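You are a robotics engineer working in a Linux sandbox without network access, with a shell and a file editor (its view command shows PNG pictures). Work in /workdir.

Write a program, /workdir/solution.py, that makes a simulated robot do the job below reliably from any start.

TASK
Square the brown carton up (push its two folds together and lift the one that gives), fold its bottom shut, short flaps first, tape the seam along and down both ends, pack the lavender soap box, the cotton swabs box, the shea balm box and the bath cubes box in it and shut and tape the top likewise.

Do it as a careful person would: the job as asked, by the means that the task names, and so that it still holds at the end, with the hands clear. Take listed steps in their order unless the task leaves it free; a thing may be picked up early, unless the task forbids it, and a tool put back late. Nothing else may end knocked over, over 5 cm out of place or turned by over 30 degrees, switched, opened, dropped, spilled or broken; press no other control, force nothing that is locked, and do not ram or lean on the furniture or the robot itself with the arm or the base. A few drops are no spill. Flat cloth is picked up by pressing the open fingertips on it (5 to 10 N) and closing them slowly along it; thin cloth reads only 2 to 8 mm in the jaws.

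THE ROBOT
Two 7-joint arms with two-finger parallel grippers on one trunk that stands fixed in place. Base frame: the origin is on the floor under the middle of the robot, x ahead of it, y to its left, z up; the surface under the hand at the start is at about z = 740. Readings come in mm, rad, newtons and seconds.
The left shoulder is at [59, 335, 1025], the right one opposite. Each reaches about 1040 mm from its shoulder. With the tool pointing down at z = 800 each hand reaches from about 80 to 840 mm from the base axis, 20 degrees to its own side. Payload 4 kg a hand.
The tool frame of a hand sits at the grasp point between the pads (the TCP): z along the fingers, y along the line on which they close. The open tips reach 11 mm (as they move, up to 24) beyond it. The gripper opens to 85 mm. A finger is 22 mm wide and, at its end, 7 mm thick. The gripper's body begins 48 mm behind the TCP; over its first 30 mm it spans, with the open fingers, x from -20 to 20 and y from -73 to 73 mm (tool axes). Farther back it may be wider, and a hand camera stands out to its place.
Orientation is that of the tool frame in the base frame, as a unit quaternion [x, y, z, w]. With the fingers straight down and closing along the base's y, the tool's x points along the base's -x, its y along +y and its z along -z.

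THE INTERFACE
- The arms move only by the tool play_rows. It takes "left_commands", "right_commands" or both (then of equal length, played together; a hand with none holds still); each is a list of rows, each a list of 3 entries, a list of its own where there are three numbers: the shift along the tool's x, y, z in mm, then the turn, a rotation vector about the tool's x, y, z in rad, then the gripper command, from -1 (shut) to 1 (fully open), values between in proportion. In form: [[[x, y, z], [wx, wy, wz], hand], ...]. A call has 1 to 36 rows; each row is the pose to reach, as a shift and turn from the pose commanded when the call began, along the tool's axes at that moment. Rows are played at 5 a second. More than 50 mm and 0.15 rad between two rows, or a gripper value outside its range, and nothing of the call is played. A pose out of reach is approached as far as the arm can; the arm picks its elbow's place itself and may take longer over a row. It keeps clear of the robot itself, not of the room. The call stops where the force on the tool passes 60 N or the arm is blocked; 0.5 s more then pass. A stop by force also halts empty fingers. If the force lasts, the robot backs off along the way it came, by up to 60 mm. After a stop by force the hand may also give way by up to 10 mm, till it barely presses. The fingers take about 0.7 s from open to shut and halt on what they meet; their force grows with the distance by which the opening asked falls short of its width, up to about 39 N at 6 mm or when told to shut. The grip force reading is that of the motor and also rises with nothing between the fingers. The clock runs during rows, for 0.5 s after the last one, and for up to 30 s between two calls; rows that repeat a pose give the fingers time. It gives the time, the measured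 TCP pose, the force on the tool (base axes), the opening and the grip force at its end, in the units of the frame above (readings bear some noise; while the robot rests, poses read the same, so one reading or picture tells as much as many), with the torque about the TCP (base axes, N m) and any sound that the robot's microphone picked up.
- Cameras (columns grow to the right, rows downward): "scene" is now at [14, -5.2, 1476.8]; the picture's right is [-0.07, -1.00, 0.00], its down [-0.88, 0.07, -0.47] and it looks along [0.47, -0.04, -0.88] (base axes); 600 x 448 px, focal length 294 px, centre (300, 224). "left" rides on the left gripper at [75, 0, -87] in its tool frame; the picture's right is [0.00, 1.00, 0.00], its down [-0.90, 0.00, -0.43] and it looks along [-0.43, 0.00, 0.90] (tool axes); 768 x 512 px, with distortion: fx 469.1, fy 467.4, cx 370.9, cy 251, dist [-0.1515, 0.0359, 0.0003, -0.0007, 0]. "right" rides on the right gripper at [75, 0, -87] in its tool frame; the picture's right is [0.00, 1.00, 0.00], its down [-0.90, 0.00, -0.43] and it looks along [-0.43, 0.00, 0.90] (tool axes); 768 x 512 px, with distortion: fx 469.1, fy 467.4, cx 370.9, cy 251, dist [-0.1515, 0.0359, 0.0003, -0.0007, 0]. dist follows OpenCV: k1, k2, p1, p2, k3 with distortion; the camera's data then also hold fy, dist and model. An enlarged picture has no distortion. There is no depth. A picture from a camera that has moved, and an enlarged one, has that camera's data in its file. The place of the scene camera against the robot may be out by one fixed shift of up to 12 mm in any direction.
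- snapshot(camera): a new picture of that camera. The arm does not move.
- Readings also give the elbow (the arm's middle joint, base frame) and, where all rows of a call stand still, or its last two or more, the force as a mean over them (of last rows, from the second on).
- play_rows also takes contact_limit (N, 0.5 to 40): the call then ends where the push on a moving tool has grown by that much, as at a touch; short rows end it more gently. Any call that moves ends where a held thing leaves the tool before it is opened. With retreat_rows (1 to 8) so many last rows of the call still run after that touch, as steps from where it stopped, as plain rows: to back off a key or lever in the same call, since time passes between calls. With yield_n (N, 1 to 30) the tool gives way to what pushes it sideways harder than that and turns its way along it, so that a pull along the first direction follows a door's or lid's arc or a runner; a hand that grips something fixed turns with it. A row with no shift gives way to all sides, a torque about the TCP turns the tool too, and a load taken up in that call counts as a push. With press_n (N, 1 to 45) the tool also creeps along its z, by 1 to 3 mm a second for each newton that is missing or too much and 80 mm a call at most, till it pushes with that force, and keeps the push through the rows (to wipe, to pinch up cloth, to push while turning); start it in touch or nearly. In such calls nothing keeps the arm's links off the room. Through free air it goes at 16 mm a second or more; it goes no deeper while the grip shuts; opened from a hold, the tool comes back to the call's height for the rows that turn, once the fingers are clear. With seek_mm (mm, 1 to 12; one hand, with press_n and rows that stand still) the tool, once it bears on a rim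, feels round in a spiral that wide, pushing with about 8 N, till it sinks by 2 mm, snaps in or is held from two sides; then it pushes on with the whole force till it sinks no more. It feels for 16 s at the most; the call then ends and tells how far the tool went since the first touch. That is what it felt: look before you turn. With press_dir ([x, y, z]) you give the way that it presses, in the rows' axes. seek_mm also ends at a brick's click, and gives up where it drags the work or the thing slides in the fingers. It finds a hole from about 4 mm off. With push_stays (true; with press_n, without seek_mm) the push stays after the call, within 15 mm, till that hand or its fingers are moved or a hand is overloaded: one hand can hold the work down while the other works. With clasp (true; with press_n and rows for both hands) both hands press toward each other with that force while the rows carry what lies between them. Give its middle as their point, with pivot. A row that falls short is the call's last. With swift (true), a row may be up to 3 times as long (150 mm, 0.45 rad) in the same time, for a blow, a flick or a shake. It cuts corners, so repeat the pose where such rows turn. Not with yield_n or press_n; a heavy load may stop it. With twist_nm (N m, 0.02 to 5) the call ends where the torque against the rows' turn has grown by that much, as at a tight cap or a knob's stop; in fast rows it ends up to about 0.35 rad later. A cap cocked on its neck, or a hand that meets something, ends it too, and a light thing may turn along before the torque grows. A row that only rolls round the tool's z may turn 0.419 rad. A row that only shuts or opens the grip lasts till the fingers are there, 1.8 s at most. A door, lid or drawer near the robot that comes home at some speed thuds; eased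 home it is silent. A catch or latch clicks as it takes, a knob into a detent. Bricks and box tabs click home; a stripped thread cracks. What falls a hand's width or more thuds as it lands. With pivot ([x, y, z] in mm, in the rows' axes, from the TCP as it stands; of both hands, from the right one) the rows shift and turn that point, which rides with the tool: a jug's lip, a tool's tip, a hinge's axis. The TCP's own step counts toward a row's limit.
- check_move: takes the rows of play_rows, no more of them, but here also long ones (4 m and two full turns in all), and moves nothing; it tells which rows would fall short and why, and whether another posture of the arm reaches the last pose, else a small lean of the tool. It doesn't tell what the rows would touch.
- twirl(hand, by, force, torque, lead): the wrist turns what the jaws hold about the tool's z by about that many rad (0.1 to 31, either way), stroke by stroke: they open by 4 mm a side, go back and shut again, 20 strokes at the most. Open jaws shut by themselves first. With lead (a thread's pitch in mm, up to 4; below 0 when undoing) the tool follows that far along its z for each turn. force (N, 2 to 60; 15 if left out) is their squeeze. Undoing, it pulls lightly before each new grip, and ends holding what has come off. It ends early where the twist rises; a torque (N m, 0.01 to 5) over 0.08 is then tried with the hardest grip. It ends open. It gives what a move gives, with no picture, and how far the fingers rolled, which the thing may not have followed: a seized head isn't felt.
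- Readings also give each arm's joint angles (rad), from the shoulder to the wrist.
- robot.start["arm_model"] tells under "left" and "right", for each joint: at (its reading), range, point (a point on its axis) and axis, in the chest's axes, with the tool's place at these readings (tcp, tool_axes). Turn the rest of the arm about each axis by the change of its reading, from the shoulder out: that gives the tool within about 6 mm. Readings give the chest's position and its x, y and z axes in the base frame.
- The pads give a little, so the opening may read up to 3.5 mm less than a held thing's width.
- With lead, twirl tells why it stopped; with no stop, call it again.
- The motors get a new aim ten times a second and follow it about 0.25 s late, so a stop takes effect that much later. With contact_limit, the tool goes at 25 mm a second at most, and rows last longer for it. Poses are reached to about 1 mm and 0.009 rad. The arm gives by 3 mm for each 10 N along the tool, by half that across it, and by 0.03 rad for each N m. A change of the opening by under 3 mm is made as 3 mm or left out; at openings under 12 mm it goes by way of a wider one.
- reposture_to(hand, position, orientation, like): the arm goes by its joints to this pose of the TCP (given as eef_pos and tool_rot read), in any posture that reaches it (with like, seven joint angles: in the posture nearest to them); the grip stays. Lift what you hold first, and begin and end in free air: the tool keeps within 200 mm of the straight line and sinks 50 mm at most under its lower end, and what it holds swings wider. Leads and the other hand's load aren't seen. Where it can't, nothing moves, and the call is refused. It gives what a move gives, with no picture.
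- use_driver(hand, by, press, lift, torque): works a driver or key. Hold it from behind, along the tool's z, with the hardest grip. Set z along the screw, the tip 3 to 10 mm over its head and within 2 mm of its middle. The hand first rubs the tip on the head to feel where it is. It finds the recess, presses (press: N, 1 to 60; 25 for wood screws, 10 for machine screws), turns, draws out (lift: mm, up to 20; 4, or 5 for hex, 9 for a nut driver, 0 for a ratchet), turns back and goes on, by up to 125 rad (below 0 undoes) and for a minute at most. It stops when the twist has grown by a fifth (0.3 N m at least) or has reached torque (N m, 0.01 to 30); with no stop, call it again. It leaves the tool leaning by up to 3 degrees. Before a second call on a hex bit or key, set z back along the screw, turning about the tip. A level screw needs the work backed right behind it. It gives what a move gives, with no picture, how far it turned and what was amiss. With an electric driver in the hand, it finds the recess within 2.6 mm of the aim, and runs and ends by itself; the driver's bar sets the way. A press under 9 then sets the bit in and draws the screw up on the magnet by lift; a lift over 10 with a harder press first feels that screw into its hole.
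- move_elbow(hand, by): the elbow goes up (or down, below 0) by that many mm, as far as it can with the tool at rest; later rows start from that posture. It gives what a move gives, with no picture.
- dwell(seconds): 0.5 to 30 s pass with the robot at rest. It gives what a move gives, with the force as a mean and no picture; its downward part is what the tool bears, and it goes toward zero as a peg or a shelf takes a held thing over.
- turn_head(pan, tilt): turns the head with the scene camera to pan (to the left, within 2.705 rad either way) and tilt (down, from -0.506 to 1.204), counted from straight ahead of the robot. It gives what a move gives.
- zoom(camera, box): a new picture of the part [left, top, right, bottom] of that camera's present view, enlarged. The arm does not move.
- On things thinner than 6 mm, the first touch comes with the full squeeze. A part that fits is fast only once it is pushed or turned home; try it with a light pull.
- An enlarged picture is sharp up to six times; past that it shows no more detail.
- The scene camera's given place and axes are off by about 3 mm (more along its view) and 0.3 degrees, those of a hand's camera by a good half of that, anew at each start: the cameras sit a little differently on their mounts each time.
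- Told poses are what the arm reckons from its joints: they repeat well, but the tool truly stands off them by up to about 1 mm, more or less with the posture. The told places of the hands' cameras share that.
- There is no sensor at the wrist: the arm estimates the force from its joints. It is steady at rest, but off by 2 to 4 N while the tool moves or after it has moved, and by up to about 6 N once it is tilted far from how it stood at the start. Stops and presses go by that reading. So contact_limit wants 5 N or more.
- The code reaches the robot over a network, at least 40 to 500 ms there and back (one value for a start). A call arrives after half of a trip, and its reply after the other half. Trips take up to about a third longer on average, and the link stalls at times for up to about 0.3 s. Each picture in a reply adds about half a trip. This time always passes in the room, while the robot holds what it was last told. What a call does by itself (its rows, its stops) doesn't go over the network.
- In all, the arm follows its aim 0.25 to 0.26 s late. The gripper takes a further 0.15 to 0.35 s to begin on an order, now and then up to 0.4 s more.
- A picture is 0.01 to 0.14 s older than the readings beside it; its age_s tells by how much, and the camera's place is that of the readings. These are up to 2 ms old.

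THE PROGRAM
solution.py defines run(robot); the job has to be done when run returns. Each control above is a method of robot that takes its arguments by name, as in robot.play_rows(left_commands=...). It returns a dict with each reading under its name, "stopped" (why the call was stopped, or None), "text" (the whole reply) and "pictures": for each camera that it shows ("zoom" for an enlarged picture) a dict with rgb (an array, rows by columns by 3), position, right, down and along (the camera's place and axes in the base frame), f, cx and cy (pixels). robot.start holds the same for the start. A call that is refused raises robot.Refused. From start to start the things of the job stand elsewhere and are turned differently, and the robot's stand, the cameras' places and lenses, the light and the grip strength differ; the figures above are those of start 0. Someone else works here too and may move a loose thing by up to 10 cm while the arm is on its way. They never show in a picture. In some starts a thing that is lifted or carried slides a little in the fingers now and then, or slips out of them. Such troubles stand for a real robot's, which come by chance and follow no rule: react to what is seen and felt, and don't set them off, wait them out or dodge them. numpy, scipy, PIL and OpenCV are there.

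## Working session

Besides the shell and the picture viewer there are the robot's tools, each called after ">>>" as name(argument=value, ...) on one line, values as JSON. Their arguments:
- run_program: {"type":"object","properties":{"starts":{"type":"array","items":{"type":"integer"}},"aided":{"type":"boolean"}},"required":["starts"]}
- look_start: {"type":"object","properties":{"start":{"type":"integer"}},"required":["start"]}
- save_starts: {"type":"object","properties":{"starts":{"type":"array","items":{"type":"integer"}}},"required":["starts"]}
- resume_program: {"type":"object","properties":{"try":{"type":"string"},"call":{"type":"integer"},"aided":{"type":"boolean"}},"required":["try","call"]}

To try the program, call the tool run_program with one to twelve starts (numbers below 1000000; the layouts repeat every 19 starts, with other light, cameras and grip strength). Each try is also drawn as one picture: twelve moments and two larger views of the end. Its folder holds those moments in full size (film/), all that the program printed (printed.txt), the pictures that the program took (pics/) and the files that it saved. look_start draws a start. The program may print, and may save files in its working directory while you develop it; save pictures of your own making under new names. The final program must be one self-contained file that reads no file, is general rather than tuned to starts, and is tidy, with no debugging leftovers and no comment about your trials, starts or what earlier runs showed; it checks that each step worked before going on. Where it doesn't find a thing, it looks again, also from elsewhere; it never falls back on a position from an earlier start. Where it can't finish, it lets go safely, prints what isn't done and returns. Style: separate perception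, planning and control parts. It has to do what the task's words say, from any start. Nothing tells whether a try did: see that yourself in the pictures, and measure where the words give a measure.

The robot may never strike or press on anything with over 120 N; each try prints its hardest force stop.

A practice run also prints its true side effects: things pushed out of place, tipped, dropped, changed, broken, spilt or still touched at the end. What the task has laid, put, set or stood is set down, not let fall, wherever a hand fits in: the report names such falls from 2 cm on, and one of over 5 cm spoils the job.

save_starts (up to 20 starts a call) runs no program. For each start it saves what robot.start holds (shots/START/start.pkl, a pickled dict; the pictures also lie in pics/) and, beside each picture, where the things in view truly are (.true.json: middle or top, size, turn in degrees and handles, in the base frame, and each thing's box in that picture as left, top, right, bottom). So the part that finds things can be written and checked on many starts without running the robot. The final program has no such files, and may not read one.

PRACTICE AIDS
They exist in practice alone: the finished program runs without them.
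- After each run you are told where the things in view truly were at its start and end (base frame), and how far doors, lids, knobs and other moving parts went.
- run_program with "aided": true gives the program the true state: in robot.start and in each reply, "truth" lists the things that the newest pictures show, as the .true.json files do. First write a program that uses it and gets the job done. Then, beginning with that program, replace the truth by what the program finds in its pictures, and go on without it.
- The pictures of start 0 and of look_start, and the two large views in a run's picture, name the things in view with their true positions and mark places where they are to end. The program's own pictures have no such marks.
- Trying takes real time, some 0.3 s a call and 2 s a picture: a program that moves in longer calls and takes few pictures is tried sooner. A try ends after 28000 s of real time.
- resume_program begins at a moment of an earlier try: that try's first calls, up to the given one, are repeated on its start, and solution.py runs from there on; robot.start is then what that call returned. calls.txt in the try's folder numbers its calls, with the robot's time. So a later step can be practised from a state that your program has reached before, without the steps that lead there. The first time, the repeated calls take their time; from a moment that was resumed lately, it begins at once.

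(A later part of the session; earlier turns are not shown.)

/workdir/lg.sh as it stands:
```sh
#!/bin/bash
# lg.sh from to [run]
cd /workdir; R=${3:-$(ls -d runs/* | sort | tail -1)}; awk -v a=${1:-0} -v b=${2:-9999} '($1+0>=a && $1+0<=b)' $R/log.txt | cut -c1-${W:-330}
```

```bash
cd /workdir && cat dev/s/2_plan.py
```

```text
# ======================================================================================
# Planning: hand poses for each manoeuvre, and where on the table to do them
# ======================================================================================

FOLD_GAP = 68.0             # the fingers' spread on the flat carton and on its end walls
CLASP_HALF = 108.0          # a clasp aims this far from the middle, so that it squeezes gently
CLASP_TILT, TURN_TILT = 50.0, 12.0
HOLD_SIDE = 33.0            # the hand on the short flaps leaves this room for the first long flap
START_LEAN, FIRST_LEAN, TOP_LEAN, END_LEAN, CUT_LEAN = 10.0, 15.0, 20.0, 54.0, 34.0
START_DEPTH, END_DEPTH, CUT_DEPTH = 60.0, 74.0, 56.0
WALL_ROLL = OUT_LONG + ROLLER_RADIUS            # the roller's middle as it touches an end wall

# Places of the roller's middle as (along the seam, above the top, lean of the gun).
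APPROACH = ((-72, 82, FIRST_LEAN), (-80, 42, FIRST_LEAN), (-OUT_LONG, 27, FIRST_LEAN),
            (-WALL_ROLL - 6, 18, FIRST_LEAN), (-WALL_ROLL - 13, 0, FIRST_LEAN), (-WALL_ROLL - 13, -START_DEPTH, START_LEAN))
STRIP = ((-WALL_ROLL, -START_DEPTH, START_LEAN), (-HALF_LONG, 12, FIRST_LEAN), (HALF_LONG, 12, TOP_LEAN),
         (WALL_ROLL, 0, END_LEAN), (WALL_ROLL, -END_DEPTH, END_LEAN), (WALL_ROLL + 20, -CUT_DEPTH, CUT_LEAN))
STACK_OFFSET, GRIP_DEPTH = 49.0, 18.0
CARRY_HEIGHT = TABLE + RIM_UPRIGHT + FLAP + 65      # of the TCP with a box in the hand

# The carton's section about the clasped point as (away from the robot, up), before each quarter turn.
QUARTER_TURNS = {
    "tube": ((-FLAT_HALF, FLAT_HALF), (-OUT_SHORT, OUT_SHORT)),
    "inverted": ((-OUT_SHORT, OUT_SHORT), (-FLAT_HALF, WALL / 2 + BOARD)),
    "lying": ((-FLAT_HALF + 12, WALL / 2 + BOARD + 12), (-OUT_SHORT, OUT_SHORT)),
}


def slide_poses(flat, height):
    """Both hands on top of the flat carton."""
    return (Pose.touching(flat.at(FLAT_LEFT + 40, 0, height), axes(-Z, flat.u), 0.0),
            Pose.touching(flat.at(FLAT_RIGHT - 40, 0, height), axes(-Z, flat.u), 0.0))


def flat_viewing_poses(flat):
    """Both hands with their cameras looking down on the flat carton."""
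    return [Pose(flat.at(HALF_SHORT + side * 110, 55, 215), axes(-Z, flat.w), FULL_GAP) for side in (-1, 1)]


def left_fold_pose(flat, tilt, push):
    """The left fingers against the fold that stays on the table."""
    spot = flat.at(FLAT_LEFT + push, 0, 0.6 + 2 * PAD_HALF * sin(tilt) + 4 * ramp(tilt, 10, 30))
    return Pose.touching(spot, leaning(-flat.u, tilt, -flat.u), FOLD_GAP, x=-PAD_HALF)


def right_fold_pose(flat, angle, push=0.0, press=0.0, hooked=False):
    """The right fingers on the fold that rises, with the end walls at this angle to the table.

    The near finger keeps to the wall; on the way up the far one swings over the top to press on it.
    """
    u, w = flat.u, flat.w
    dip, swing = (1.0, 1.0) if hooked else (ramp(angle, 45, 62), ramp(angle, 60, 82))
    closing = cos(13 * dip) * (u * sin(55 * swing) - w * cos(55 * swing)) - sin(13 * dip) * Z
    fingers = unit(-Z + closing * closing[2])
    side = np.cross(closing, fingers)
    R = axes(fingers, side * np.sign(side @ (u + w)))
    short = 2 * HALF_SHORT
    height = short * sin(angle) - 4 * ramp(angle, 10, 30) - press
    along = HALF_LONG + short * cos(angle) + BOARD * sin(angle)
    if angle > 80:
        along -= max(0.0, BOARD + short * sin(angle) - height) * cos(angle) / sin(angle)
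    spot = flat.at(along - push, -FOLD_GAP / 2, height) - FOLD_GAP / 2 * closing
    return Pose.touching(spot, R, FOLD_GAP, x=-PAD_HALF)


def clasp_poses(middle, u, half, tilt, pitch=0.0):
    """Both hands against the end walls, leaning out by tilt and toward the robot by pitch."""
    up = cos(pitch) * Z - sin(pitch) * np.cross(Z, u)
    poses = []
    for out in (-u, u):
        R = axes(-sin(tilt) * out - cos(tilt) * up, -cos(tilt) * out + sin(tilt) * up)
        poses.append(Pose.touching(middle + half * out, R, FOLD_GAP, x=PAD_HALF))
    return tuple(poses)


def clasp_middle(carton, shape):
    """The place under the point about which the carton is tipped."""
    return carton.shifted(HALF_SHORT * cos(shape.wall) * (shape.stand == "tube"), -12.0 * (shape.stand == "lying"))


def clasp_height(section, turned):
    """How high the clasped point is while the carton, turned by this angle, just touches the table."""
    return max(a * sin(turned) - b * cos(turned) for a, b in itertools.product(*section))


def pinch_pose(carton, rim, gap):
    """A hand astride the far long flap."""
    return Pose(carton.at(0, HALF_SHORT + BOARD / 2, rim + FLAP - 18), axes(-Z, -carton.u), gap)


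def flap_point(hinge, out, angle, radius):
    """A point on the outer face of a flap that is folded in by this angle."""
    return hinge + radius * (cos(angle) * Z - sin(angle) * out) + BOARD * (cos(angle) * out + sin(angle) * Z)


def short_flap_poses(carton, rim, left_angle, right_angle, back=0.0):
    """The shut left hand behind its short flap, and the open right hand astride the other one."""
    u, height, tilt = carton.u, rim - SHORT_DROP, 20 + 25 * ramp(left_angle, 10, 45)
    hinge = carton.at(-HALF_LONG - back, HOLD_SIDE - 9, height)
    radius, edge = (56.0, -PAD_HALF) if left_angle <= 90 - tilt else (56.0 - 2 * PAD_HALF, PAD_HALF)
    R = spin(u, 12) @ leaning(-u, tilt, -u)
    left = Pose.touching(flap_point(hinge, -u, left_angle, radius), R, 0.0, x=edge)
    hinge = carton.at(HALF_LONG + back, HOLD_SIDE, height)
    spot = flap_point(hinge, u, right_angle, 62.0 + 5.5 * ramp(right_angle, 60, 90))
    right = Pose.touching(spot - FULL_GAP / 2 * u, axes(-Z, carton.w), FULL_GAP)
    return left, right


def long_flap_pose(carton, rim, side, angle, press=0.0, lead=0.0):
    """The fingertips on the top edge of the long flap on this side; lead takes them toward its hinge.

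    The camera is toward the far side for both hands, so the left hand leans more as it nears the right one.
    """
    out = side * carton.w
    tilt = 35.0 if side > 0 else 28 + 20 * ramp(angle, 0, 40)
    hinge, R = carton.at(0, side * HALF_SHORT, rim), leaning(out, tilt, carton.w)
    if angle <= 90 - tilt:
        spot, edge = flap_point(hinge, out, angle, FLAP), -lead
    else:
        spot, edge = flap_point(hinge, out, angle, FLAP - PAD_HALF - lead), PAD_HALF
    return Pose.touching(spot - press * Z, R, FULL_GAP / 2, x=side * edge)


def seam_hold_pose(carton, rim, press):
    """The left hand astride the seam, near the end that is taped last."""
    R = leaning(carton.u, 8, carton.u)
    return Pose.touching(carton.at(62, 0, rim + BOARD - press), R, 72.0, x=PAD_HALF)


def side_hold_pose(carton, rim, press):
    """The left hand on the near long flap, out of the gun's way."""
    R = leaning(-carton.w, 43, carton.w)
    return Pose.touching(carton.at(0, -58, rim + BOARD - press), R, 72.0, x=-PAD_HALF)


@dataclass(frozen=True, eq=False)
class GunHold:
    """How the right hand holds the gun: the TCP and the tool's axes in the gun's frame."""
    p: np.ndarray
    R: np.ndarray

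    @staticmethod
    def tilted(tilt):
        return GunHold(GUN_GRIP, leaning(-X, tilt, X))

    @property
    def tilt(self):
        return float(np.degrees(np.arcsin(self.R[0, 2])))

    def hand(self, origin, frame, gap=0.0):
        """The hand's pose for the gun at this origin with these axes."""
        return Pose(origin + frame @ self.p, frame @ self.R, gap)

    def gun(self, pose):
        """The gun's origin and axes for the hand at this pose."""
        frame = pose.R @ self.R.T
        return pose.p - frame @ self.p, frame

    def lying(self, gun, gap):
        return self.hand(gun.at(0, 0, GUN_PLANE), gun.frame, gap)

    def rolling(self, carton, rim, along, above, lean):
        """The roller's middle in the seam's plane, with the gun leaning from upright toward the last end."""
        frame = axes(carton.w, -cos(lean) * Z - sin(lean) * carton.u)
        return self.hand(carton.at(along, 0, rim + BOARD + above) - frame @ GUN_ROLLER, frame)

    def balls(self, pose):
        """The gun's bulk as (middle, radius), for the hand at this pose."""
        origin, frame = self.gun(pose)
        return [(origin + frame @ GUN_BUTT, 20), (origin + frame @ GUN_HUB, ROLL_RADIUS + 3)]

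    def start_balls(self, carton, rim):
        """Where the gun is while the left hand holds the seam."""
        return [ball for where in (APPROACH[0], APPROACH[-1], (-78, 6, FIRST_LEAN))
                for ball in self.balls(self.rolling(carton, rim, *where))]

    def secure(self):
        """Whether the handle is still well between the pads, at a tilt that the arm can work with."""
        along, _, up = self.p - GUN_GRIP
        return -25 < along < 14 and up < 12 and -11 < self.tilt < 48

    def roller(self, pose):
        origin, frame = self.gun(pose)
        return origin + frame @ GUN_ROLLER


def stacked(box, carton, packed):
    """The box in either end of the carton with its w axis toward the middle, on what is packed there; the lower first.

    The places of the packed boxes are in the carton's frame.
    """
    options = []
    for end in (-1, 1):
        under = Place(end * STACK_OFFSET, 0, end * 90).spread(np.mgrid[-0.5:0.5:9j, -0.5:0.5:9j].T * box.size[:2])
        base = max([FLOOR] + [other.top for other in packed if other.clearance(under).min() < 1])
        options.append(replace(box, place=carton.shifted(end * STACK_OFFSET, turn=end * 90), base=base))
    return sorted(options, key=lambda option: option.base)


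def box_pose(box, along=6.0, across=0.0):
    """The left hand shut on a box, with the camera toward its w axis and this far from its middle."""
    return Pose.touching(box.place.at(across, along, box.top - GRIP_DEPTH), axes(-Z, box.place.w), box.size[0])


def packing_poses(carton):
    """The left hand over both ends of the open carton."""
    return [Pose(carton.at(end * STACK_OFFSET), axes(-Z, -end * carton.u), 0).level(CARRY_HEIGHT) for end in (-1, 1)]


def outline(u0, u1, w0, w1, step=25.0):
    """Points round a rectangle, as (u, w)."""
    us, ws = (np.linspace(a, b, 2 + int((b - a) / step)) for a, b in ((u0, u1), (w0, w1)))
    return np.array([(u, w) for u in us for w in (w0, w1)] + [(u, w) for u in (u0, u1) for w in ws])


CARTON_SIDES = (-OUT_LONG, OUT_LONG, -OUT_SHORT, OUT_SHORT)
HAND_OUTLINE = np.vstack([outline(-20, 20, -73, 73), outline(-40, 76, -47, 47), outline(-52, 96, -18, 18)])
HAND_ROOM = 8.0             # what a hand that takes a box needs between itself and the carton


def hand_room(pose, carton):
    """How far a hand that points down stays from the open carton."""
    return carton.outside(pose.p[:2] + HAND_OUTLINE @ pose.R[:2, :2].T, *CARTON_SIDES).min()


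class SitePlanner:
    """Chooses places where the carton fits and both arms have room. Margins are in rad, or mm / 150."""

    SWIVELS = np.arange(0.0, 91.0, 10.0)
    CHEST_FRONT, CHEST_TOP = 170.0, 897.0

    def __init__(self, models, table):
        self.models, self.table = models, table
        self.sites = np.array([(x, y, 0.0) for x in range(320, 600, 10) for y in range(-340, -30, 10)])

    def margins(self, hand, pose, sites, load=(), avoid=()):
        """The margin of a pose that is shifted to each site, for each swivel of the elbow.

        The balls of `load` ride with the hand; the forearm keeps off those of `avoid`.
        """
        arm = self.models[hand]
        p, (side, _, along) = pose.p + sites, pose.R.T
        wrists = p - arm.hand * along
        elbows = arm.elbows(wrists, self.SWIVELS)
        span = np.linalg.norm(wrists - arm.shoulder, axis=1)
        bend = (span ** 2 - arm.upper ** 2 - arm.fore ** 2) / (2 * arm.upper * arm.fore)
        elbow_joint = np.arccos(np.clip(bend, -1, 1))
        wrist_joint = np.arccos(np.clip((wrists[:, None] - elbows) @ along / arm.fore, -1, 1))
        joints = np.minimum(arm.high[3] - elbow_joint + 0.1, elbow_joint - 0.25 - np.maximum(0, bend - 1))
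        joints = np.minimum(joints[:, None], np.minimum(arm.high[5] - wrist_joint, wrist_joint - 0.15))
        room = elbows[..., 2] - (TABLE + 200)
        balls = [(p, 25), (p - 60 * along, 60), (p - 97 * along + 80 * side, 22), (p - 130 * along, 42)]
        balls += [(point + sites, radius) for point, radius in load]
        for point, radius in balls:
            room = np.minimum(room, line_distance(point[:, None], arm.shoulder, elbows) - ARM_RADIUS - radius)
        for point, radius in avoid:
            room = np.minimum(room, line_distance((point + sites)[:, None], elbows, wrists[:, None]) - ARM_RADIUS - radius)
        for point, radius in balls + [(p - 220 * along, 42), (wrists, ARM_RADIUS)]:
            chest = np.hypot(np.maximum(0, point[:, 0] - self.CHEST_FRONT), np.maximum(0, point[:, 2] - self.CHEST_TOP))
            post = line_distance(point, arm.shoulder, arm.shoulder - 130 * Z) - 50
            free = np.minimum(np.minimum(chest, post), self.table.leaflet_distance(point) - 10)
            room = np.minimum(room, free[:, None] - radius)
        return np.minimum(joints, room / 150)

    def floor_margin(self, yaw, points, sites, spare):
        """The margin of an outline to the things on the table; negative where it has less than `spare`."""
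        spots = sites[:, None, :2] + Place(0, 0, yaw).spread(points)
        return (self.table.clearance(spots).min(1) - spare) / 60

    def edge_margin(self, yaw, sites):
        """How well the middle of each wall stands inside the table's edge."""
        walls = np.array([(-OUT_LONG, 0), (OUT_LONG, 0), (0, -OUT_SHORT), (0, OUT_SHORT)])
        return (self.table.inside(sites[:, None, :2] + Place(0, 0, yaw).spread(walls)).min(1) - 10) / 120

    def turning_site(self, near, flat):
        """Where to tip the carton over, and the hands' pitch at the start; if flat, it is also opened there."""
        footprint = [outline(-185, 185, -FLAT_HALF, FLAT_HALF)]
        if flat:
            footprint = [outline(-OUT_LONG, FLAT_RIGHT, -FLAT_HALF, FLAT_HALF),
                         outline(FLAT_LEFT - 34, FLAT_RIGHT + 32, -45, 45)]
        best = (-np.inf,)
        for yaw, pitch in itertools.product((-102, -96, -90, -84, -78), (40, 30, 20)):
            origin = Place(0, 0, yaw)
            score = np.minimum(self.floor_margin(yaw, np.vstack(footprint), self.sites, 2),
                               self.edge_margin(yaw, self.sites))
            poses = [clasp_poses(origin.at(0, 0, height), origin.u, half, CLASP_TILT, pitch - turned)
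                     for height, turned in ((OUT_SHORT, 0), (FLAT_HALF, 0), (FLAT_HALF, 90), (70, 90))
                     for half in (CLASP_HALF, 135)]
            if flat:
                poses += [(left_fold_pose(origin, 30, 0), right_fold_pose(origin, angle)) for angle in (2, 96, 140)]
            for pair in poses:
                for hand, pose in zip(HANDS, pair):
                    score = np.minimum(score, self.margins(hand, pose, self.sites).max(1))
            away = np.hypot(self.sites[:, 0] - near.x, self.sites[:, 1] - near.y)
            score = np.minimum(score, 0.3) - away / 6000 - abs(yaw + 90) / 600 + pitch / 1500
            i = score.argmax()
            best = max(best, (score[i], *self.sites[i, :2], yaw, pitch))
        if best[0] < -0.1:
            raise Trouble("there is no room on the table to turn the carton over")
        return Place(*best[1:4]), best[4]

    def gun_hold(self, gun):
        """The most tilted hold, up to 25 degrees, in which the right arm reaches the gun."""
        for tilt in (25, 20, 15, 10, 5):
            hold = GunHold.tilted(tilt)
            if self.margins("right", hold.lying(gun, 0), np.zeros((1, 3))).max() > 0.13:
                return hold
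        return GunHold.tilted(0)

    def viewing_pose(self, carton, rim):
        """The left hand with its camera looking down on the open carton from its left."""
        return Pose(carton.at(0, 0, rim + FLAP + 80) + 150 * Y, leaning(Y, 15, Y), FULL_GAP)

    def end_viewing_pose(self, hand, carton, rim):
        """A hand with its camera on the end wall on its side."""
        out = -self.models[hand].side * carton.u
        options = []
        for turn, across, tilt in itertools.product((0, 30, -30, 60, -60), (0, -40, 40), (10, 0)):
            side = spin(Z, turn) @ out
            R = leaning(side, tilt, side)
            pose = Pose(carton.at(0, across, rim + 170) + (OUT_LONG + 100) * out - R @ HAND_CAMERA, R, FULL_GAP)
            margin = min(self.margins(hand, pose, np.zeros((1, 3))).max(), 0.35)
            options.append((margin - abs(turn) / 600 - abs(across) / 800 + tilt / 500, pose))
        return max(options, key=lambda option: option[0])[1]

    def gun_rest(self, gun, hold):
        """The hand's pose for laying the gun down; where that tilt is out of reach, the table turns it in the fingers."""
        rest = hold.lying(gun, 0)
        while rest.R[:, 2] @ gun.u > 0.05 and self.margins("right", rest, np.zeros((1, 3))).max() < 0.1:
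            rest = replace(rest, R=spin(gun.w, 3) @ rest.R)
        return rest

    def taping_margin(self, origin, hold, sites, rim):
        """The margin of both arms along the whole strip, each with its elbow at its best place."""
        right = [hold.rolling(origin, rim, *where) for where in APPROACH + STRIP]
        right = [self.margins("right", pose, sites, load=hold.balls(pose)) for pose in right]
        left = [self.margins("left", seam_hold_pose(origin, rim, press), sites, avoid=hold.start_balls(origin, rim))
                for press in (0, -65)]
        return np.minimum(np.min(left, 0).max(1), np.min(right, 0).max(1))

    def taping_site(self, hold, rim):
        """Where to shut and tape the carton, and to pack it if it stands upright."""
        best = (-np.inf,)
        for yaw in range(-170, -124, 5):
            origin = Place(0, 0, yaw)
            score = np.minimum(self.floor_margin(yaw, outline(*CARTON_SIDES), self.sites, 8), self.edge_margin(yaw, self.sites))
            sites = self.sites[score > -0.1]
            score = np.minimum(score[score > -0.1], self.taping_margin(origin, hold, sites, rim))
            poses = [(hand, pose.moved(lift * Z)) for angle, lift in ((0, 40), (45, 0), (90, 0))
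                     for hand, pose in zip(HANDS, short_flap_poses(origin, rim, angle, angle, back=lift / 2))]
            poses += [(hand, long_flap_pose(origin, rim, side, angle).moved(lift * Z))
                      for hand, side in zip(HANDS, (-1, 1)) for angle, lift in ((0, 30), (90, 0))]
            poses += [("left", side_hold_pose(origin, rim, 0))]
            if rim == RIM_UPRIGHT:
                poses += [("left", pose) for pose in packing_poses(origin)]
            for hand, pose in poses:
                score = np.minimum(score, self.margins(hand, pose, sites).max(1))
            if len(sites):
                i = score.argmax()
                best = max(best, (score[i], *sites[i, :2], yaw))
        if best[0] < -0.05:
            raise Trouble("there is no room on the table to tape the carton")
        return Place(*best[1:])

    def site_clear_of(self, grasp, carton):
        """The nearest place where the open carton can be packed and leaves the left hand room for this grasp."""
        origin = Place(0, 0, carton.yaw)
        room = np.array([hand_room(grasp.moved(-site), origin) for site in self.sites])
        score = np.min([(room - HAND_ROOM) / 120, self.edge_margin(carton.yaw, self.sites),
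                        self.floor_margin(carton.yaw, outline(*CARTON_SIDES), self.sites, 8),
                        self.margins("right", pinch_pose(origin, RIM_UPRIGHT, 0), self.sites).max(1),
                        *[self.margins("left", pose, self.sites).max(1) for pose in packing_poses(origin)]], 0)
        i = np.argmax(np.minimum(score, 0.12) - np.hypot(self.sites[:, 0] - carton.x, self.sites[:, 1] - carton.y) / 1000)
        if score[i] < 0:
            raise Trouble("there is no room to draw the carton away from the box")
        return Place(*self.sites[i, :2], carton.yaw)

    def box_grip(self, box, others, carton, quarters=range(4)):
        """The box with its w axis to the best side for the camera, and the open left hand where it has the most room."""
        finger, options = outline(0, 9, -PAD_HALF, PAD_HALF, 6), []
        for turned in map(box.turned, quarters):
            place, (width, length, _) = turned.place, turned.size
            if width > FULL_GAP - 16:
                continue
            pose, model = box_pose(turned), self.models["left"]
            ease = min(self.margins("left", pose, np.zeros((1, 3))).max(), np.pi - 0.1 - abs(model.usual(pose)[6]), 0.25)
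            for along, left, right in itertools.product(np.arange(0, min(36, length / 2 - 6), 3), *[(11, 8, 5, 3.5, 2.5)] * 2):
                pads = place.spread(np.vstack([(finger + (width / 2 + slack, along)) * (side, 1)
                                               for side, slack in ((-1, left), (1, right))]))
                grasp = box_pose(turned, along, (right - left) / 2).opened(width + left + right)
                room = min(left, right, hand_room(grasp, carton) / 2, *[other.clearance(pads).min() + 1 for other in others])
                score = min(room, 6) + room / 10 - abs(along - 6) / 20 - abs(left - right) / 10 + 12 * ease + place.w @ (X - Y) / 4
                options.append((score, turned, grasp))
        if not options:
            raise Trouble(f"the {box.name} lies so that it cannot be taken")
        return max(options, key=lambda option: option[0])[1:]

    def slide_path(self, start, goal):
        """Places by which the flat carton gets to the goal with the most room."""
        points = outline(FLAT_LEFT, FLAT_RIGHT, -FLAT_HALF, FLAT_HALF)
        middle = (FLAT_LEFT + FLAT_RIGHT) / 2
        a, b = start.shifted(middle), goal.shifted(middle)
        best = None
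        for turned, dx, dy in itertools.product((0.5, 0.15, 0.85), (0, -25, -50), (0, -25, 25)):
            half = a.toward(b, 0.5)
            via = Place(half.x + dx, half.y + dy, a.toward(b, turned).yaw)
            path = [p.toward(q, f).shifted(-middle) for p, q in ((a, via), (via, b)) for f in (0.25, 0.5, 0.75, 1)]
            room = [self.table.clearance(p.spread(points)).min() for p in path]
            score = np.minimum(room, 25).sum() + 4 * min(min(room), 15) - np.hypot(dx, dy) / 10
            if best is None or score > best[0]:
                best = (score, path)
        return best[1]
```

```bash
cd /workdir && cat lgs.sh; ./lgs.sh 312 340 runs/062_start190 | cut -c1-260
```

```text
#!/bin/bash
W=400 ./lg.sh "$@" | sed 's/ q [-0-9.,]*//g; s/<[a-z_]*:[0-9]*//; s/; the commanded pose.*//; s/ play / /; s/stopped in row/stop/; s/the held thing left the tool/left/' | cut -c1-${C:-170}
312 0s snap check_hold:2053 FTF=41 RTF=86 RW=89 F[530.0, -200.0, 792.0] y-140.0 t90
313 0s zoom look:1799 FTF=41 RTF=86 RW=89 F[530.0, -200.0, 792.0] y-140.0 t90
314 730s start_strip:2117 |l 368,-91,932 e 0.3,-0.2,-0.4 F 1,-0,1
315 735s start_strip:2120 |r 524,-110,1120 e -0.0,0.3,-0.3 F 2,-2,-6 op 22.0/32 T 0.06,0.53,-0.08
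316 0s zoom confirm:1803 BBF=90 RBF=89 BTF=46 FTF=41 LTF=86 RTF=86 BW=90 LW=89 RW=89 F[530.0, -200.0, 792.0] y-140.0 t90
317 0s snap check_hold:2053 BBF=90 RBF=89 BTF=46 FTF=41 LTF=86 RTF=86 BW=90 LW=89 RW=89 F[530.0, -200.0, 792.0] y-140.0 t90
318 739s start_strip:2124 |l 438,-176,912 e -0.1,-0.2,-0.5 F 2,-2,1
319 742s start_strip:2125 |l 440,-176,861 e 1.2,-0.8,8.2 F 1,-3,13 op 75.2/5
320 746s start_strip:2126 |r 586,-56,981 e -0.4,-0.2,-0.8 F 1,-2,-2 op 22.0/32 T -0.30,0.31,-0.08
321 0s snap check_hold:2053 BBF=90 FBF=90 RBF=89 BTF=89 FTF=87 LTF=89 RTF=89 BW=90 RW=89 F[530.0, -199.0, 792.0] y-140.0 t90
322 749s start_strip:2128 |r 586,-56,981 e -0.1,-0.5,-1.1 F 1,-2,-2 op 22.0/32 T -0.30,0.31,-0.09
323 751s press_roller:2103 |r 573,-67,983 e 1.5,0.5,0.3 F 2,0,-5 op 22.0/31 T 0.62,-0.19,-0.24
324 758s start_strip:2131 |r 527,-105,1049 e 0.0,-0.2,1.8 F 1,-0,1 op 22.0/31 T 0.18,0.16,-0.11 ## heard: rip, rip
325 760s finish_strip:2139 |l 439,-175,873 e 0.0,0.0,0.0 F 1,-2,0 ## stop 4 (left hand): left
326 760s finish_strip:2139 |l 438,-176,878 e -0.4,-0.2,0.1 F 1,1,1 |r 527,-106,1049 e 0.1,-0.6,2.0 F 0,-0,2 op 22.0/32 T -0.06,0.34,-0.04
327 762s finish_strip:2140 |l 419,-153,907 e -0.4,-0.3,-0.2 F 0,-1,1
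328 766s finish_strip:2141 |l 439,-94,898 e -0.3,-0.7,-1.0 F -1,-3,0
329 769s finish_strip:2142 |l 440,-94,862 e 0.2,-1.2,8.6 F -2,3,18 op 74.3/6
330 774s finish_strip:2143 |r 373,-233,1047 e -0.3,0.9,1.5 F 1,-1,4 op 22.0/32 T 0.22,-0.11,-0.14 ## heard: rip, rip, rip, rip, rip
331 777s finish_strip:2144 |r 344,-258,1037 e -0.2,0.5,-0.9 F 0,-1,-4 op 22.0/32 T -0.12,0.30,-0.03
332 780s finish_strip:2145 |r 276,-314,979 e -1.0,0.6,-1.4 F -0,-2,-3 op 22.0/32 T -0.40,0.39,-0.06
333 782s press_roller:2103 |r 284,-308,980 e -1.5,0.2,-0.9 F -2,-3,-5 op 22.0/32 T -0.56,0.69,-0.02
334 783s press_roller:2103 |r 286,-306,980 e -2.1,-0.3,-0.8 F -6,-6,-3 op 22.3/32 T -0.79,0.79,-0.26 ## heard: rip
335 787s finish_strip:2147 |r 286,-305,929 e -1.8,0.4,-1.7 F -4,-6,-6 op 22.3/31 T -0.52,0.92,-0.17 ## heard: rip, snap, rip, rip
336 789s finish_strip:2151 |r 302,-292,947 e -1.7,0.0,-1.2 F -2,-2,-4 op 22.3/32 T -0.67,0.81,0.17
337 791s finish_strip:2151 |r 310,-286,955 e -1.8,-0.2,-0.7 F -4,-8,-3 op 22.3/31 T -0.62,0.68,-0.04 ## heard: snap
338 792s finish_strip:2152 |r 288,-304,965 e -0.3,0.9,-1.1 F 0,-2,-5 op 22.3/32 T -0.02,0.32,-0.10
339 794s finish_strip:2153 |r 288,-304,1061 e -0.5,0.8,-1.1 F 0,-1,-5 op 22.3/32 T 0.02,0.34,-0.02
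340 795s finish_strip:2154 |l 439,-94,877 e 0.0,0.0,0.0 F 1,-0,1 ## stop 4 (left hand): left
```

```bash
cd /workdir && cat dev/s/1_d_sight.py
```

```text
class Table:
    """Where the table's front edge is and what stands on it."""

    # Each thing's footprint as rectangles (from u, to u, from w, to w) with a border round them.
    FOOTPRINTS = {
        "leaflet": [(-LEAFLET_HALF[0], LEAFLET_HALF[0], 0, LEAFLET_DEPTH, 0)],
        "tray": [(-TRAY_HALF[0], TRAY_HALF[0], -TRAY_HALF[1], TRAY_HALF[1], 0)],
        "tape gun": [(GUN_HUB[0], GUN_HUB[0], GUN_HUB[1], GUN_HUB[1], ROLL_RADIUS), (-152, -15, -28, -5, 0),
                     (60, 155, -62, 0, 0), (-45, -15, -5, 25, 0)],
    }

    def __init__(self):
        self.places = {}

    def inside(self, points):
        """How far points (x, y) are from the front edge."""
        return self.places["table's edge"].local(points)[..., 0]

    def clearance(self, points):
        """How far points (x, y) are from the things."""
        return np.min([self.places[name].outside(points, *rectangle) - border
                       for name, parts in self.FOOTPRINTS.items() for *rectangle, border in parts], 0)

    def leaflet_distance(self, points):
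        leaflet = self.places["leaflet"]
        along, up, off = np.moveaxis((points - leaflet.at()) @ leaflet.frame @ axes(np.cross(X, LEAFLET_UP), X), -1, 0)
        return np.linalg.norm([np.maximum(0, np.abs(along) - LEAFLET_HALF[0]), np.maximum(0, up - 2 * LEAFLET_HALF[1]), off], axis=0)


class Sight:
    """Takes pictures and tells where the things are."""

    HEAD_POSES = ((-0.3, 1.0), (-0.12, 1.06), (-0.48, 0.96))       # pan and tilt (rad)
    # How each thing is looked for: its model and that one's height, the middle of the search, its spans and its steps.
    # Once the table's edge is found, x counts from there.
    SEARCHES = {
        "table's edge": (table_edge_model(), 0, (270, -170, 0), (170, 0, 12), (6, 6, 2)),
        "carton": (carton_model(FLAT), 0, (240, -170, -90), (150, 280, 55), (12, 12, 4)),
        "tape gun": (gun_model(5), GUN_PLANE, (240, -560, 0), (200, 280, 60), (12, 12, 7.5)),
        "tray": (tray_model(), 0, (270, 180, 0), (210, 260, 90), (16, 16, 6)),
        "leaflet": (leaflet_model(), 0, (450, -220, -90), (200, 260, 40), (14, 14, 4)),
    }

    def __init__(self, robot, arms):
        self.robot, self.arms, self.table = robot, arms, Table()
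        self.mounts = {hand: camera_mount(robot.start["pictures"][hand], arms.measured(hand)) for hand in HANDS}
        self.shift = np.zeros(3)        # of the scene camera
        self.overview = None
        self.head_turns = 0

    # ---- pictures

    def _view(self, picture, shift):
        arms = self.arms
        return View(picture, shift, [hull for hand in HANDS for hull in
                                     arm_hulls(arms.models[hand].forward(arms.joints(hand))[2], arms.measured(hand))])

    def _from_elsewhere(self):
        """The whole scene, with the head in another pose."""
        pan, tilt = self.HEAD_POSES[self.head_turns % len(self.HEAD_POSES)]
        self.head_turns += 1
        self.robot.turn_head(pan=pan, tilt=tilt)
        self.overview = self.robot.snapshot(camera="scene")["pictures"]["scene"]
        return self._view(self.overview, self.shift)

    def _close_up(self, middle, radius):
        """The part of the scene round a point."""
        whole = View(self.overview, self.shift)
        half = whole.size * min(0.5, radius * whole.focal[1] / np.linalg.norm(middle - whole.position) / whole.size[1])
        centre = np.clip(whole.project(middle), half, whole.size - half)
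        box = [int(value) for value in (*(centre - half), *(centre + half))]
        return self._view(self.robot.zoom(camera="scene", box=box)["pictures"]["zoom"], self.shift)

    def _from_hand(self, hand):
        picture, pose = self.robot.snapshot(camera=hand)["pictures"][hand], self.arms.measured(hand)
        return self._view(picture, pose.p + pose.R @ self.mounts[hand] - picture["position"])

    # ---- the table

    def survey(self):
        """Find all that stands on the table. Returns the places of the flat carton and of the tape gun."""
        view, places = self._from_elsewhere(), {}
        for name, (model, height, middle, *search) in self.SEARCHES.items():
            front = places["table's edge"].x if places else 0.0
            fit = Fitter([view], partial(on_table, height=height)).search(model, middle + front * X, *search)
            if not fit.good(0.1, 0.3):
                raise Trouble(f"the {name} is not to be seen")
            places[name] = fit.place
        self.table.places = places
        return places.pop("carton"), places["tape gun"]

    def _correct(self, change):
        """Shift the scene camera, and with it what was surveyed."""
        eye, self.shift = self.shift + self.overview["position"], self.shift + change
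        for name, place in self.table.places.items():
            point = place.at() + change + (place.at() - eye) * change[2] / (eye[2] - TABLE)
            self.table.places[name] = Place(*point[:2], place.yaw)

    # ---- the carton

    def _carton_view(self, place, shape, reach):
        return self._close_up(place.at(HALF_SHORT) if shape == FLAT else place.at(0, 0, 110), 195 + reach)

    def carton(self, expected, shapes):
        """The carton's place, and which of the shapes it has."""
        found = []
        for reach, turn in ((45, 10), (135, 30), (250, 80)):
            if reach > 200:
                self._from_elsewhere()
            fit, shape = fit_carton([self._carton_view(expected, shapes[0], reach)], expected, shapes, reach, turn)
            if fit.good() and self.table.inside(fit.place.at()) > 0:
                found.append((fit, shape))
                if fit.good(0.28):
                    break
        if not found:
            raise Trouble("the carton is not to be seen")
        fit, shape = max(found, key=lambda option: option[0].edges)
        return fit.place, shape

    def align(self, expected, shape, hands):
        """The carton's place by the cameras of these hands, which is also used to correct the scene camera."""
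        scene = self._carton_view(expected, shape, 45)
        fits = [fit_carton([self._from_hand(hand)], expected, [shape], 30, 8) for hand in hands]
        fits = [(fit.place, shape) for fit, shape in fits if fit.good()]
        if not fits or not fits[0][0].near(fits[-1][0], 6, 3):
            raise Trouble("the carton is not where it was")
        place = fits[0][0].toward(fits[-1][0], 0.5)
        error = camera_error([scene], carton_model(fits[0][1]), place.at(), place.frame, 18)
        if not error.good():
            raise Trouble("the cameras do not agree on the carton")
        self._correct(error.values)
        return place

    def carton_moved(self, place, shape):
        """Whether the carton is plainly somewhere else, or gone."""
        fit = fit_carton([self._carton_view(place, shape, 45)], place, [shape], 45, 10)[0]
        return not fit.good() or not fit.place.near(place, 7, 3)

    def untaped(self, carton, shape):
        """The parts of the seam and of the end walls on which the hands' cameras see too little tape."""
        missing = []
        for hand, end in zip(HANDS, (-1, 1)):
            view = self._from_hand(hand)
            place = fit_carton([view], carton, [shape], 12, 4)[0].place
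            corner = place.at(end * OUT_LONG, 0, shape.rim + BOARD)
            parts = {"seam": (-end * place.u, range(10, 110, 10), 7), "end wall": (-Z, range(10, 50, 10), 3)}
            for name, (way, starts, least) in parts.items():
                if sum(view.shows_tape(corner + start * way, way, place.w) for start in starts) < least:
                    missing.append(f"the {name} on the {hand}")
        return missing

    # ---- the tape gun

    def _gun_at(self, fit):
        self.table.places["tape gun"] = fit.place
        return fit.place

    def find_gun(self, expected, carton, shape):
        """The gun as it lies on the table, with the right hand aside."""
        screens = carton_model(shape).screens(carton)
        looks = ((partial(self._close_up, expected.at(), 220), 110, 50), (partial(self._from_hand, "right"), 200, 90),
                 (self._from_elsewhere, 400, 180))
        for look, reach, turn in looks:
            fit = fit_lying_gun(look(), expected, reach, turn, screens)
            if fit.good(together=0.9):
                return self._gun_at(fit)
        raise Trouble("the tape gun is not to be seen")

    def lying_gun(self, expected):
        """The gun under the right hand."""
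        fit = fit_lying_gun(self._from_hand("right"), expected, 110, 30)
        if not fit.good(together=0.9):
            raise Trouble("the tape gun is not under the hand")
        return self._gun_at(fit)

    def held_gun(self, hold):
        fit, hold = fit_hold(self._from_hand("right"), self.arms.measured("right"), hold)
        if not fit.good():
            raise Trouble("the tape gun is not as it should be in the hand")
        return hold

    # ---- the goods

    def _box_anyhow(self, view, expected, reach, screens, edges=0.3):
        """A box near the expected one: as that lies if that fits well, else on any of its faces. None if there is none."""
        width, length, height = expected.size
        options = [fit_box(view, expected, reach, 90, screens)]
        if not options[0][0].good(0.3, 0.75):
            options += [fit_box(view, replace(expected, size=size), reach, 90, screens)
                        for size in ((height, length, width), (width, height, length))]
        options = [(fit, box) for fit, box in options if fit.good(edges, 0.75)]
        return max(options, key=lambda option: option[0].score)[1] if options else None

    def goods(self, names, carton):
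        """Those of the boxes that are on the tray or elsewhere on the table, but not in the carton."""
        tray, screens = self.table.places["tray"], carton_model(UPRIGHT).screens(carton)
        view = self._close_up(tray.at(), 230)
        found = [self._box_anyhow(view, Box(name, tray, GOODS[name], TRAY_FLOOR), 170, screens) for name in names]
        if not found[0]:
            rough = self._box_anyhow(self._from_elsewhere(), Box(names[0], tray.toward(carton, 0.5), GOODS[names[0]], 0), 380, screens)
            found[0] = rough and self._box_anyhow(self._close_up(rough.place.at(), 150), rough, 30, screens)
        return {box.name: box for box in found if box and not box.within(carton)}

    def box(self, expected, reach):
        """The box under the left hand."""
        fit, box = fit_box(self._from_hand("left"), expected, reach, 40)
        if not fit.good(0.1, 0.62):
            raise Trouble(f"the {expected.name} is not under the hand")
        return box

    def packed_box(self, expected, carton):
        """The box in the carton under the left hand, or None."""
        return self._box_anyhow(self._from_hand("left"), expected, 45, carton_model(UPRIGHT).screens(carton), 0.15)
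```

```bash
cd /workdir && cat dev/s/1_a_view.py
```

```text
# ======================================================================================
# Perception: models of the things are fitted to the edges and colours of pictures
# ======================================================================================

def rise(x, start, end):
    return np.clip((x - start) / (end - start), 0, 1)


def smooth(image, sigma):
    return cv2.GaussianBlur(image, (0, 0), sigma)


class View:
    """A picture with its camera, whose place may be corrected by a shift. Hulls of points hide parts of it."""

    # Hue, how far it may be off, and the saturations at which the colour sets in and is sure.
    COLOURS = {
        "kraft": (30, 14, 0.12, 0.25), "red": (3, 13, 0.42, 0.55), "orange": (24, 13, 0.52, 0.66),
        "purple": (280, 50, 0.08, 0.2), "teal": (168, 45, 0.08, 0.2), "pink": (352, 24, 0.12, 0.22),
    }

    def __init__(self, picture, shift=(0, 0, 0), hulls=()):
        self.rgb = np.asarray(picture["rgb"], np.float32)[..., :3]
        self.position = np.array(picture["position"], float) + shift
        self.axes = np.array([picture[name] for name in ("right", "down", "along")], float)
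        self.focal = np.array([picture["f"], picture.get("fy", picture["f"])], float)
        self.centre = np.array([picture["cx"], picture["cy"]], float) - 0.5
        self.distortion = np.array(picture.get("dist", np.zeros(5)), float)
        self.size = np.array(self.rgb.shape[1::-1])
        self.clear = np.zeros(self.rgb.shape[:2], np.float32)
        self.clear[3:-3, 3:-3] = 1
        self._maps = {}
        for points in hulls:
            if np.min((points - self.position) @ self.axes[2]) > 10:
                cv2.fillConvexPoly(self.clear, cv2.convexHull(np.int32(self.project(points))), 0)

    def project(self, points):
        """Columns and rows of points; those behind or far beside the camera land outside the picture."""
        local = (points - self.position) @ self.axes.T
        flat = np.clip(local[..., :2] / np.maximum(local[..., 2:], 1.0), -1.5, 1.5)
        if self.distortion.any():
            k1, k2, p1, p2, k3 = self.distortion
            x, y = flat[..., 0], flat[..., 1]
            r2 = x * x + y * y
            gain = 1 + r2 * (k1 + r2 * (k2 + r2 * k3))
            flat = np.stack([x * gain + 2 * p1 * x * y + p2 * (r2 + 2 * x * x),
                             y * gain + p1 * (r2 + 2 * y * y) + 2 * p2 * x * y], -1)
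        return self.centre + self.focal * flat

    def scale(self, point):
        """Pixels for each mm at a point."""
        return self.focal[0] / max(30.0, (point - self.position) @ self.axes[2])

    def _edges(self):
        """How distinct the edge at each pixel is (0 to 1), times the cosine and sine of twice its direction."""
        red, green, blue = np.log(smooth(self.rgb, 0.8) + 12).transpose(2, 0, 1)
        channels = np.dstack([(red + green + blue) / 3, smooth(red - green, 0.7), smooth(blue - green, 0.7)])
        dx, dy = (cv2.Sobel(channels, cv2.CV_32F, *order, scale=1 / 8) for order in ((1, 0), (0, 1)))
        turned = np.dstack([np.sum(dy * dy - dx * dx, -1), -2 * np.sum(dx * dy, -1)])
        strength = np.sqrt(np.linalg.norm(turned, axis=-1))
        around = smooth(strength, 3.5)
        peak = cv2.dilate(strength, np.ones((5, 5)))
        grain = max(0.004, 2 * np.median(strength))
        distinct = np.maximum(strength - 0.8 * around, 0) / (np.maximum(peak - 0.8 * around, 0) + grain)
        return turned * (distinct / (strength ** 2 + 1e-12))[..., None]

    def _colour(self, name):
        """How well each pixel has the colour (0 to 1)."""
        if name.startswith("not "):
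            return 1 - self._colour(name[4:])
        hue, saturation, value = cv2.split(cv2.cvtColor(smooth(self.rgb, 1.0) / 255, cv2.COLOR_RGB2HSV))
        if name.startswith("glossy "):
            return np.maximum(self._colour(name[7:]), 0.5 * rise(value, 0.8, 0.92))
        if name == "tabletop":
            return self._colour("kraft") * rise(value, 0.4, 0.55)
        if name == "black":
            return rise(value, 0.36, 0.24)
        if name in ("grey", "paper"):
            wood = np.median(saturation[self._colour("kraft") > 0.9])
            return rise(saturation / wood, *((0.65, 0.45) if name == "grey" else (0.85, 0.65))) * rise(value, 0.2, 0.3)
        middle, spread, faint, sure = self.COLOURS[name]
        return rise(np.abs(wrap(hue - middle)), spread, 0.7 * spread) * rise(saturation, faint, sure) * rise(value, 0.08, 0.16)

    def _map(self, name, blur):
        """Edges or a colour, blurred by about so many pixels; the last channel tells where the picture is clear."""
        level = int(np.clip(np.round(2 * np.log2(max(blur, 0.5))), -2, 10))
        if name not in self._maps:
            found = self._edges() if name == "edges" else self._colour(name)[..., None]
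            self._maps[name] = np.float32(np.dstack([found * self.clear[..., None], self.clear]))
        if (name, level) not in self._maps:
            image = smooth(self._maps[name], 2 ** (level / 2))
            if name == "edges":
                image[..., :2] *= np.hypot(1, 2 ** (level / 2) / 1.6)
                image[..., :2] /= np.maximum(1, np.linalg.norm(image[..., :2], axis=-1, keepdims=True))
            self._maps[name, level] = image
        return self._maps[name, level]

    def sample(self, name, points, blur=0.0):
        """A map at rows of points."""
        return cv2.remap(self._map(name, blur), np.float32(self.project(points)), None, cv2.INTER_LINEAR)

    def edge_match(self, points, ahead, blur):
        """How well an edge runs from each point toward the one ahead (-1 to 1), and whether the point is clear."""
        step = self.project(ahead) - self.project(points)
        x, y = step[..., 0], step[..., 1]
        found = self.sample("edges", points, blur)
        return (found[..., 0] * (x * x - y * y) + found[..., 1] * 2 * x * y) / (x * x + y * y + 1e-9), found[..., 2]

    def shows_tape(self, start, way, across):
        """Whether 10 mm of a lane from this point on stand out from the card on both sides of it, as tape does."""
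        def mean(offset):
            offsets = np.outer((-1, 1), TAPE_HALF + offset + np.arange(-3, 4)).reshape(-1, 1, 1)
            points = start + np.arange(10)[:, None] * way + offsets * across
            return np.log(cv2.remap(self.rgb, np.float32(self.project(points)), None, cv2.INTER_LINEAR).mean((0, 1)) + 8)

        contrast = mean(-8) - mean(8)
        return contrast[0] - contrast[1] > 0.025 or np.abs(contrast).max() > 0.07


@dataclass(frozen=True, eq=False)
class Slab:
    """A cuboid: a corner, its axes as columns, and its size along them."""
    corner: np.ndarray
    axes: np.ndarray
    size: tuple

    @staticmethod
    def spanning(x, y, z):
        low, high = np.array([x, y, z], float).T
        return Slab(low, np.eye(3), tuple(high - low))

    def at(self, shares):
        return self.corner + (np.array(shares, float) * self.size) @ self.axes.T

    def placed(self, origin, frame):
        return Slab(origin + frame @ self.corner, frame @ self.axes, self.size)

    def corners(self):
        return self.at(list(itertools.product((0, 1), repeat=3)))

    def sides(self):
        """The twelve edges, as pairs of corners in shares of the size."""
        return [(a, b) for a, b in itertools.combinations(itertools.product((0, 1), repeat=3), 2)
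                if np.abs(np.subtract(a, b)).sum() == 1]

    def edges(self, step):
        return np.concatenate([line(*self.at(pair), step) for pair in self.sides()])

    def spots(self, step):
        """Points on all faces, clear of the edges."""
        counts = np.maximum(1, np.round(np.array(self.size) / step))
        shares = [(np.arange(count) + 0.5) / count for count in counts]
        faces = [itertools.product(*shares[:i], (0, 1), *shares[i + 1:]) for i in range(3)]
        return self.at([share for face in faces for share in face])

    def hides(self, eye, points):
        start = (eye - self.corner) @ self.axes
        way = (points - eye) @ self.axes + 1e-9
        low, high = (0.3 - start) / way, (np.array(self.size) - 0.3 - start) / way
        enter, leave = np.minimum(low, high).max(-1), np.maximum(low, high).min(-1)
        return (enter < leave) & (enter < 1) & (leave > 0)


def line(a, b, step):
    """Edge points from a to b, each with a point 1 mm further on."""
    count = int(np.linalg.norm(b - a) / step + 0.5)
    points = a + ((np.arange(count) + 0.5) / max(count, 1))[:, None] * (b - a)
    return np.stack([points, points + unit(b - a)], 1)


def circle(middle, radius, step):
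    """Edge points round a level circle."""
    angles = np.linspace(0, 2 * np.pi, int(2 * np.pi * radius / step), endpoint=False)[:, None] + [0, 1 / radius]
    return middle + radius * np.stack([np.cos(angles), np.sin(angles), 0 * angles], -1)


def loop(corners, step):
    """Edge points round a polygon."""
    return np.concatenate([line(a, b, step) for a, b in zip(corners, np.roll(corners, -1, 0))])


def rectangle(half_x, half_y, z=0.0):
    return np.array([(-half_x, -half_y, z), (half_x, -half_y, z), (half_x, half_y, z), (-half_x, half_y, z)])


@dataclass(frozen=True, eq=False)
class Model:
    """A thing in its own frame: points on its edges, coloured spots, and the slabs that may hide them."""
    edges: np.ndarray
    spacing: float
    spots: dict
    slabs: list

    def screens(self, place):
        """Its slabs as it stands at a place."""
        return [slab.placed(place.at(), place.frame) for slab in self.slabs]

    def seen_from(self, eye, screens=()):
        """The visible edge points, their weights, and the visible spots. Edges that lie close together share a weight."""
        def seen(points, beside=False):
            hidden = np.zeros(len(points), bool)
            for slab in [*self.slabs, *screens]:
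                hidden |= slab.hides(eye, eye + 3 * (points - eye) if beside and slab in self.slabs else points)
            return ~hidden

        edges = self.edges[seen(self.edges[:, 0])]
        rays = (edges - eye) * np.linalg.norm(eye) / np.linalg.norm(edges - eye, axis=-1, keepdims=True)
        points, ways = rays[:, 0], rays[:, 1] - rays[:, 0]
        ways = ways / (np.linalg.norm(ways, axis=-1, keepdims=True) + 1e-9)
        along = ways @ points.T - np.sum(ways * points, -1, keepdims=True)
        across = np.sqrt(np.abs(distance.cdist(points, points, "sqeuclidean") - along ** 2))
        near = rise(np.abs(along), self.spacing, 0) * rise(across, self.spacing / 2, self.spacing / 4) * (ways @ ways.T) ** 2
        colours = {name: spots[seen(spots, name.startswith("not "))] for name, spots in self.spots.items()}
        return edges, 1 / np.maximum(1, near.sum(1)), colours


@dataclass(frozen=True, eq=False)
class Fit:
    """Three numbers that place a model, the evidence for it, and how well its visible edges and spots match (0 to 1)."""
    values: np.ndarray
    score: float
    edges: float
    colour: float
    seen: float

    @property
    def place(self):
        return Place(*map(float, self.values))

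    def good(self, edges=0.2, together=0.0):
        """Whether enough is in view, and the edges, alone and together with the colour, match better than this."""
        return self.seen > 15 and self.edges > edges and self.edges + self.colour > together


def on_table(values, height=0.0):
    """Origins and frames for rows of (x, y, yaw)."""
    frames = Rotation.from_rotvec(np.radians(values[:, 2:]) * Z).as_matrix()
    return np.c_[values[:, :2], np.full(len(values), TABLE + height)], frames


class Fitter:
    """Searches for the three numbers that put a model on its picture; `placing` makes origins and frames of them."""

    EDGE_BAR, COLOUR_BAR = 0.2, 0.5     # what a visible point has to match to count in favour
    FINEST = 0.3

    def __init__(self, views, placing=on_table, screens=(), softness=0.5):
        self.views, self.placing, self.screens, self.softness = views, placing, screens, softness

    def _visible(self, model, values):
        (origin,), (frame,) = self.placing(values[None])
        screens = [slab.placed(-frame.T @ origin, frame.T) for slab in self.screens]
        return [model.seen_from(frame.T @ (view.position - origin), screens) for view in self.views]

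    def _sums(self, parts, values, step):
        """For each row of values: the summed match and count of the edge points, the spots on the thing, and those beside it."""
        origins, frames = self.placing(values)
        origins, frames, thin = origins[:, None], frames.transpose(0, 2, 1), int(np.clip(step / 3, 1, 3))
        sums = np.zeros((3, 2, len(values)))
        for view, (edges, weights, colours) in zip(self.views, parts):
            blur = max(0.5 * step, self.softness) * view.scale(origins.mean((0, 1)))
            if len(edges):
                points, ahead = (edges[::thin, i] @ frames + origins for i in (0, 1))
                sums[0] += thin * (np.array(view.edge_match(points, ahead, blur)) @ weights[::thin])
            for name, spots in colours.items():
                if len(spots):
                    sums[1 + name.startswith("not ")] += view.sample(name, spots @ frames + origins, blur).sum(1).T
        return sums

    def _best(self, parts, values, step, count=1):
        """The best rows of values that are not each other's neighbours."""
        edges, on, beside = np.dstack([self._sums(parts, values[i:i + 1500], step) for i in range(0, len(values), 1500)])
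        scores = (1, -self.EDGE_BAR) @ edges + (1, -self.COLOUR_BAR) @ (on + beside)
        fits = []
        for _ in range(count):
            i = scores.argmax()
            fits.append(Fit(values[i], scores[i], edges[0, i] / (edges[1, i] + 1), on[0, i] / (on[1, i] + 1), edges[1, i]))
            scores = np.where(np.linalg.norm(values - values[i], axis=1) < 2.5 * step, -np.inf, scores)
        return fits

    def rate(self, model, values, step=FINEST):
        values = np.array(values, float)
        return self._best(self._visible(model, values), values[None], step)[0]

    def refine(self, model, values, steps, finest=FINEST):
        """Climb from the values with ever shorter steps; the first of the steps is in mm."""
        values, steps = np.array(values, float), np.array(steps, float)
        around = np.array(list(itertools.product((0, -1, 1), repeat=3)))
        parts = self._visible(model, values)
        while True:
            for _ in range(4):
                fit, = self._best(parts, values + around * steps, steps[0])
                values, before = fit.values, values
                if np.array_equal(values, before):
                    break
            if steps[0] <= finest:
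                return self.rate(model, values, finest)
            steps /= 2

    def search(self, model, values, spans, steps, tries=5):
        """The best fit within the spans on either side of the values."""
        values, steps = np.array(values, float), np.array(steps, float)
        ranges = [step * np.arange(-round(span / step), round(span / step) + 1) for span, step in zip(spans, steps)]
        starts = []
        for turns in np.array_split(ranges[2], 1 + int(np.ptp(ranges[2]) / 45)):
            grid = values + np.array(list(itertools.product(*ranges[:2], turns)))
            starts += self._best(self._visible(model, grid.mean(0)), grid, steps[0], tries)
        starts = [fit.values for fit in sorted(starts, key=lambda fit: -fit.score)[:tries]] + [values]
        best = max((self.refine(model, start, steps / 2, finest=1.3) for start in starts), key=lambda fit: fit.score)
        return self.refine(model, best.values, steps / max(steps[0], 2))
```

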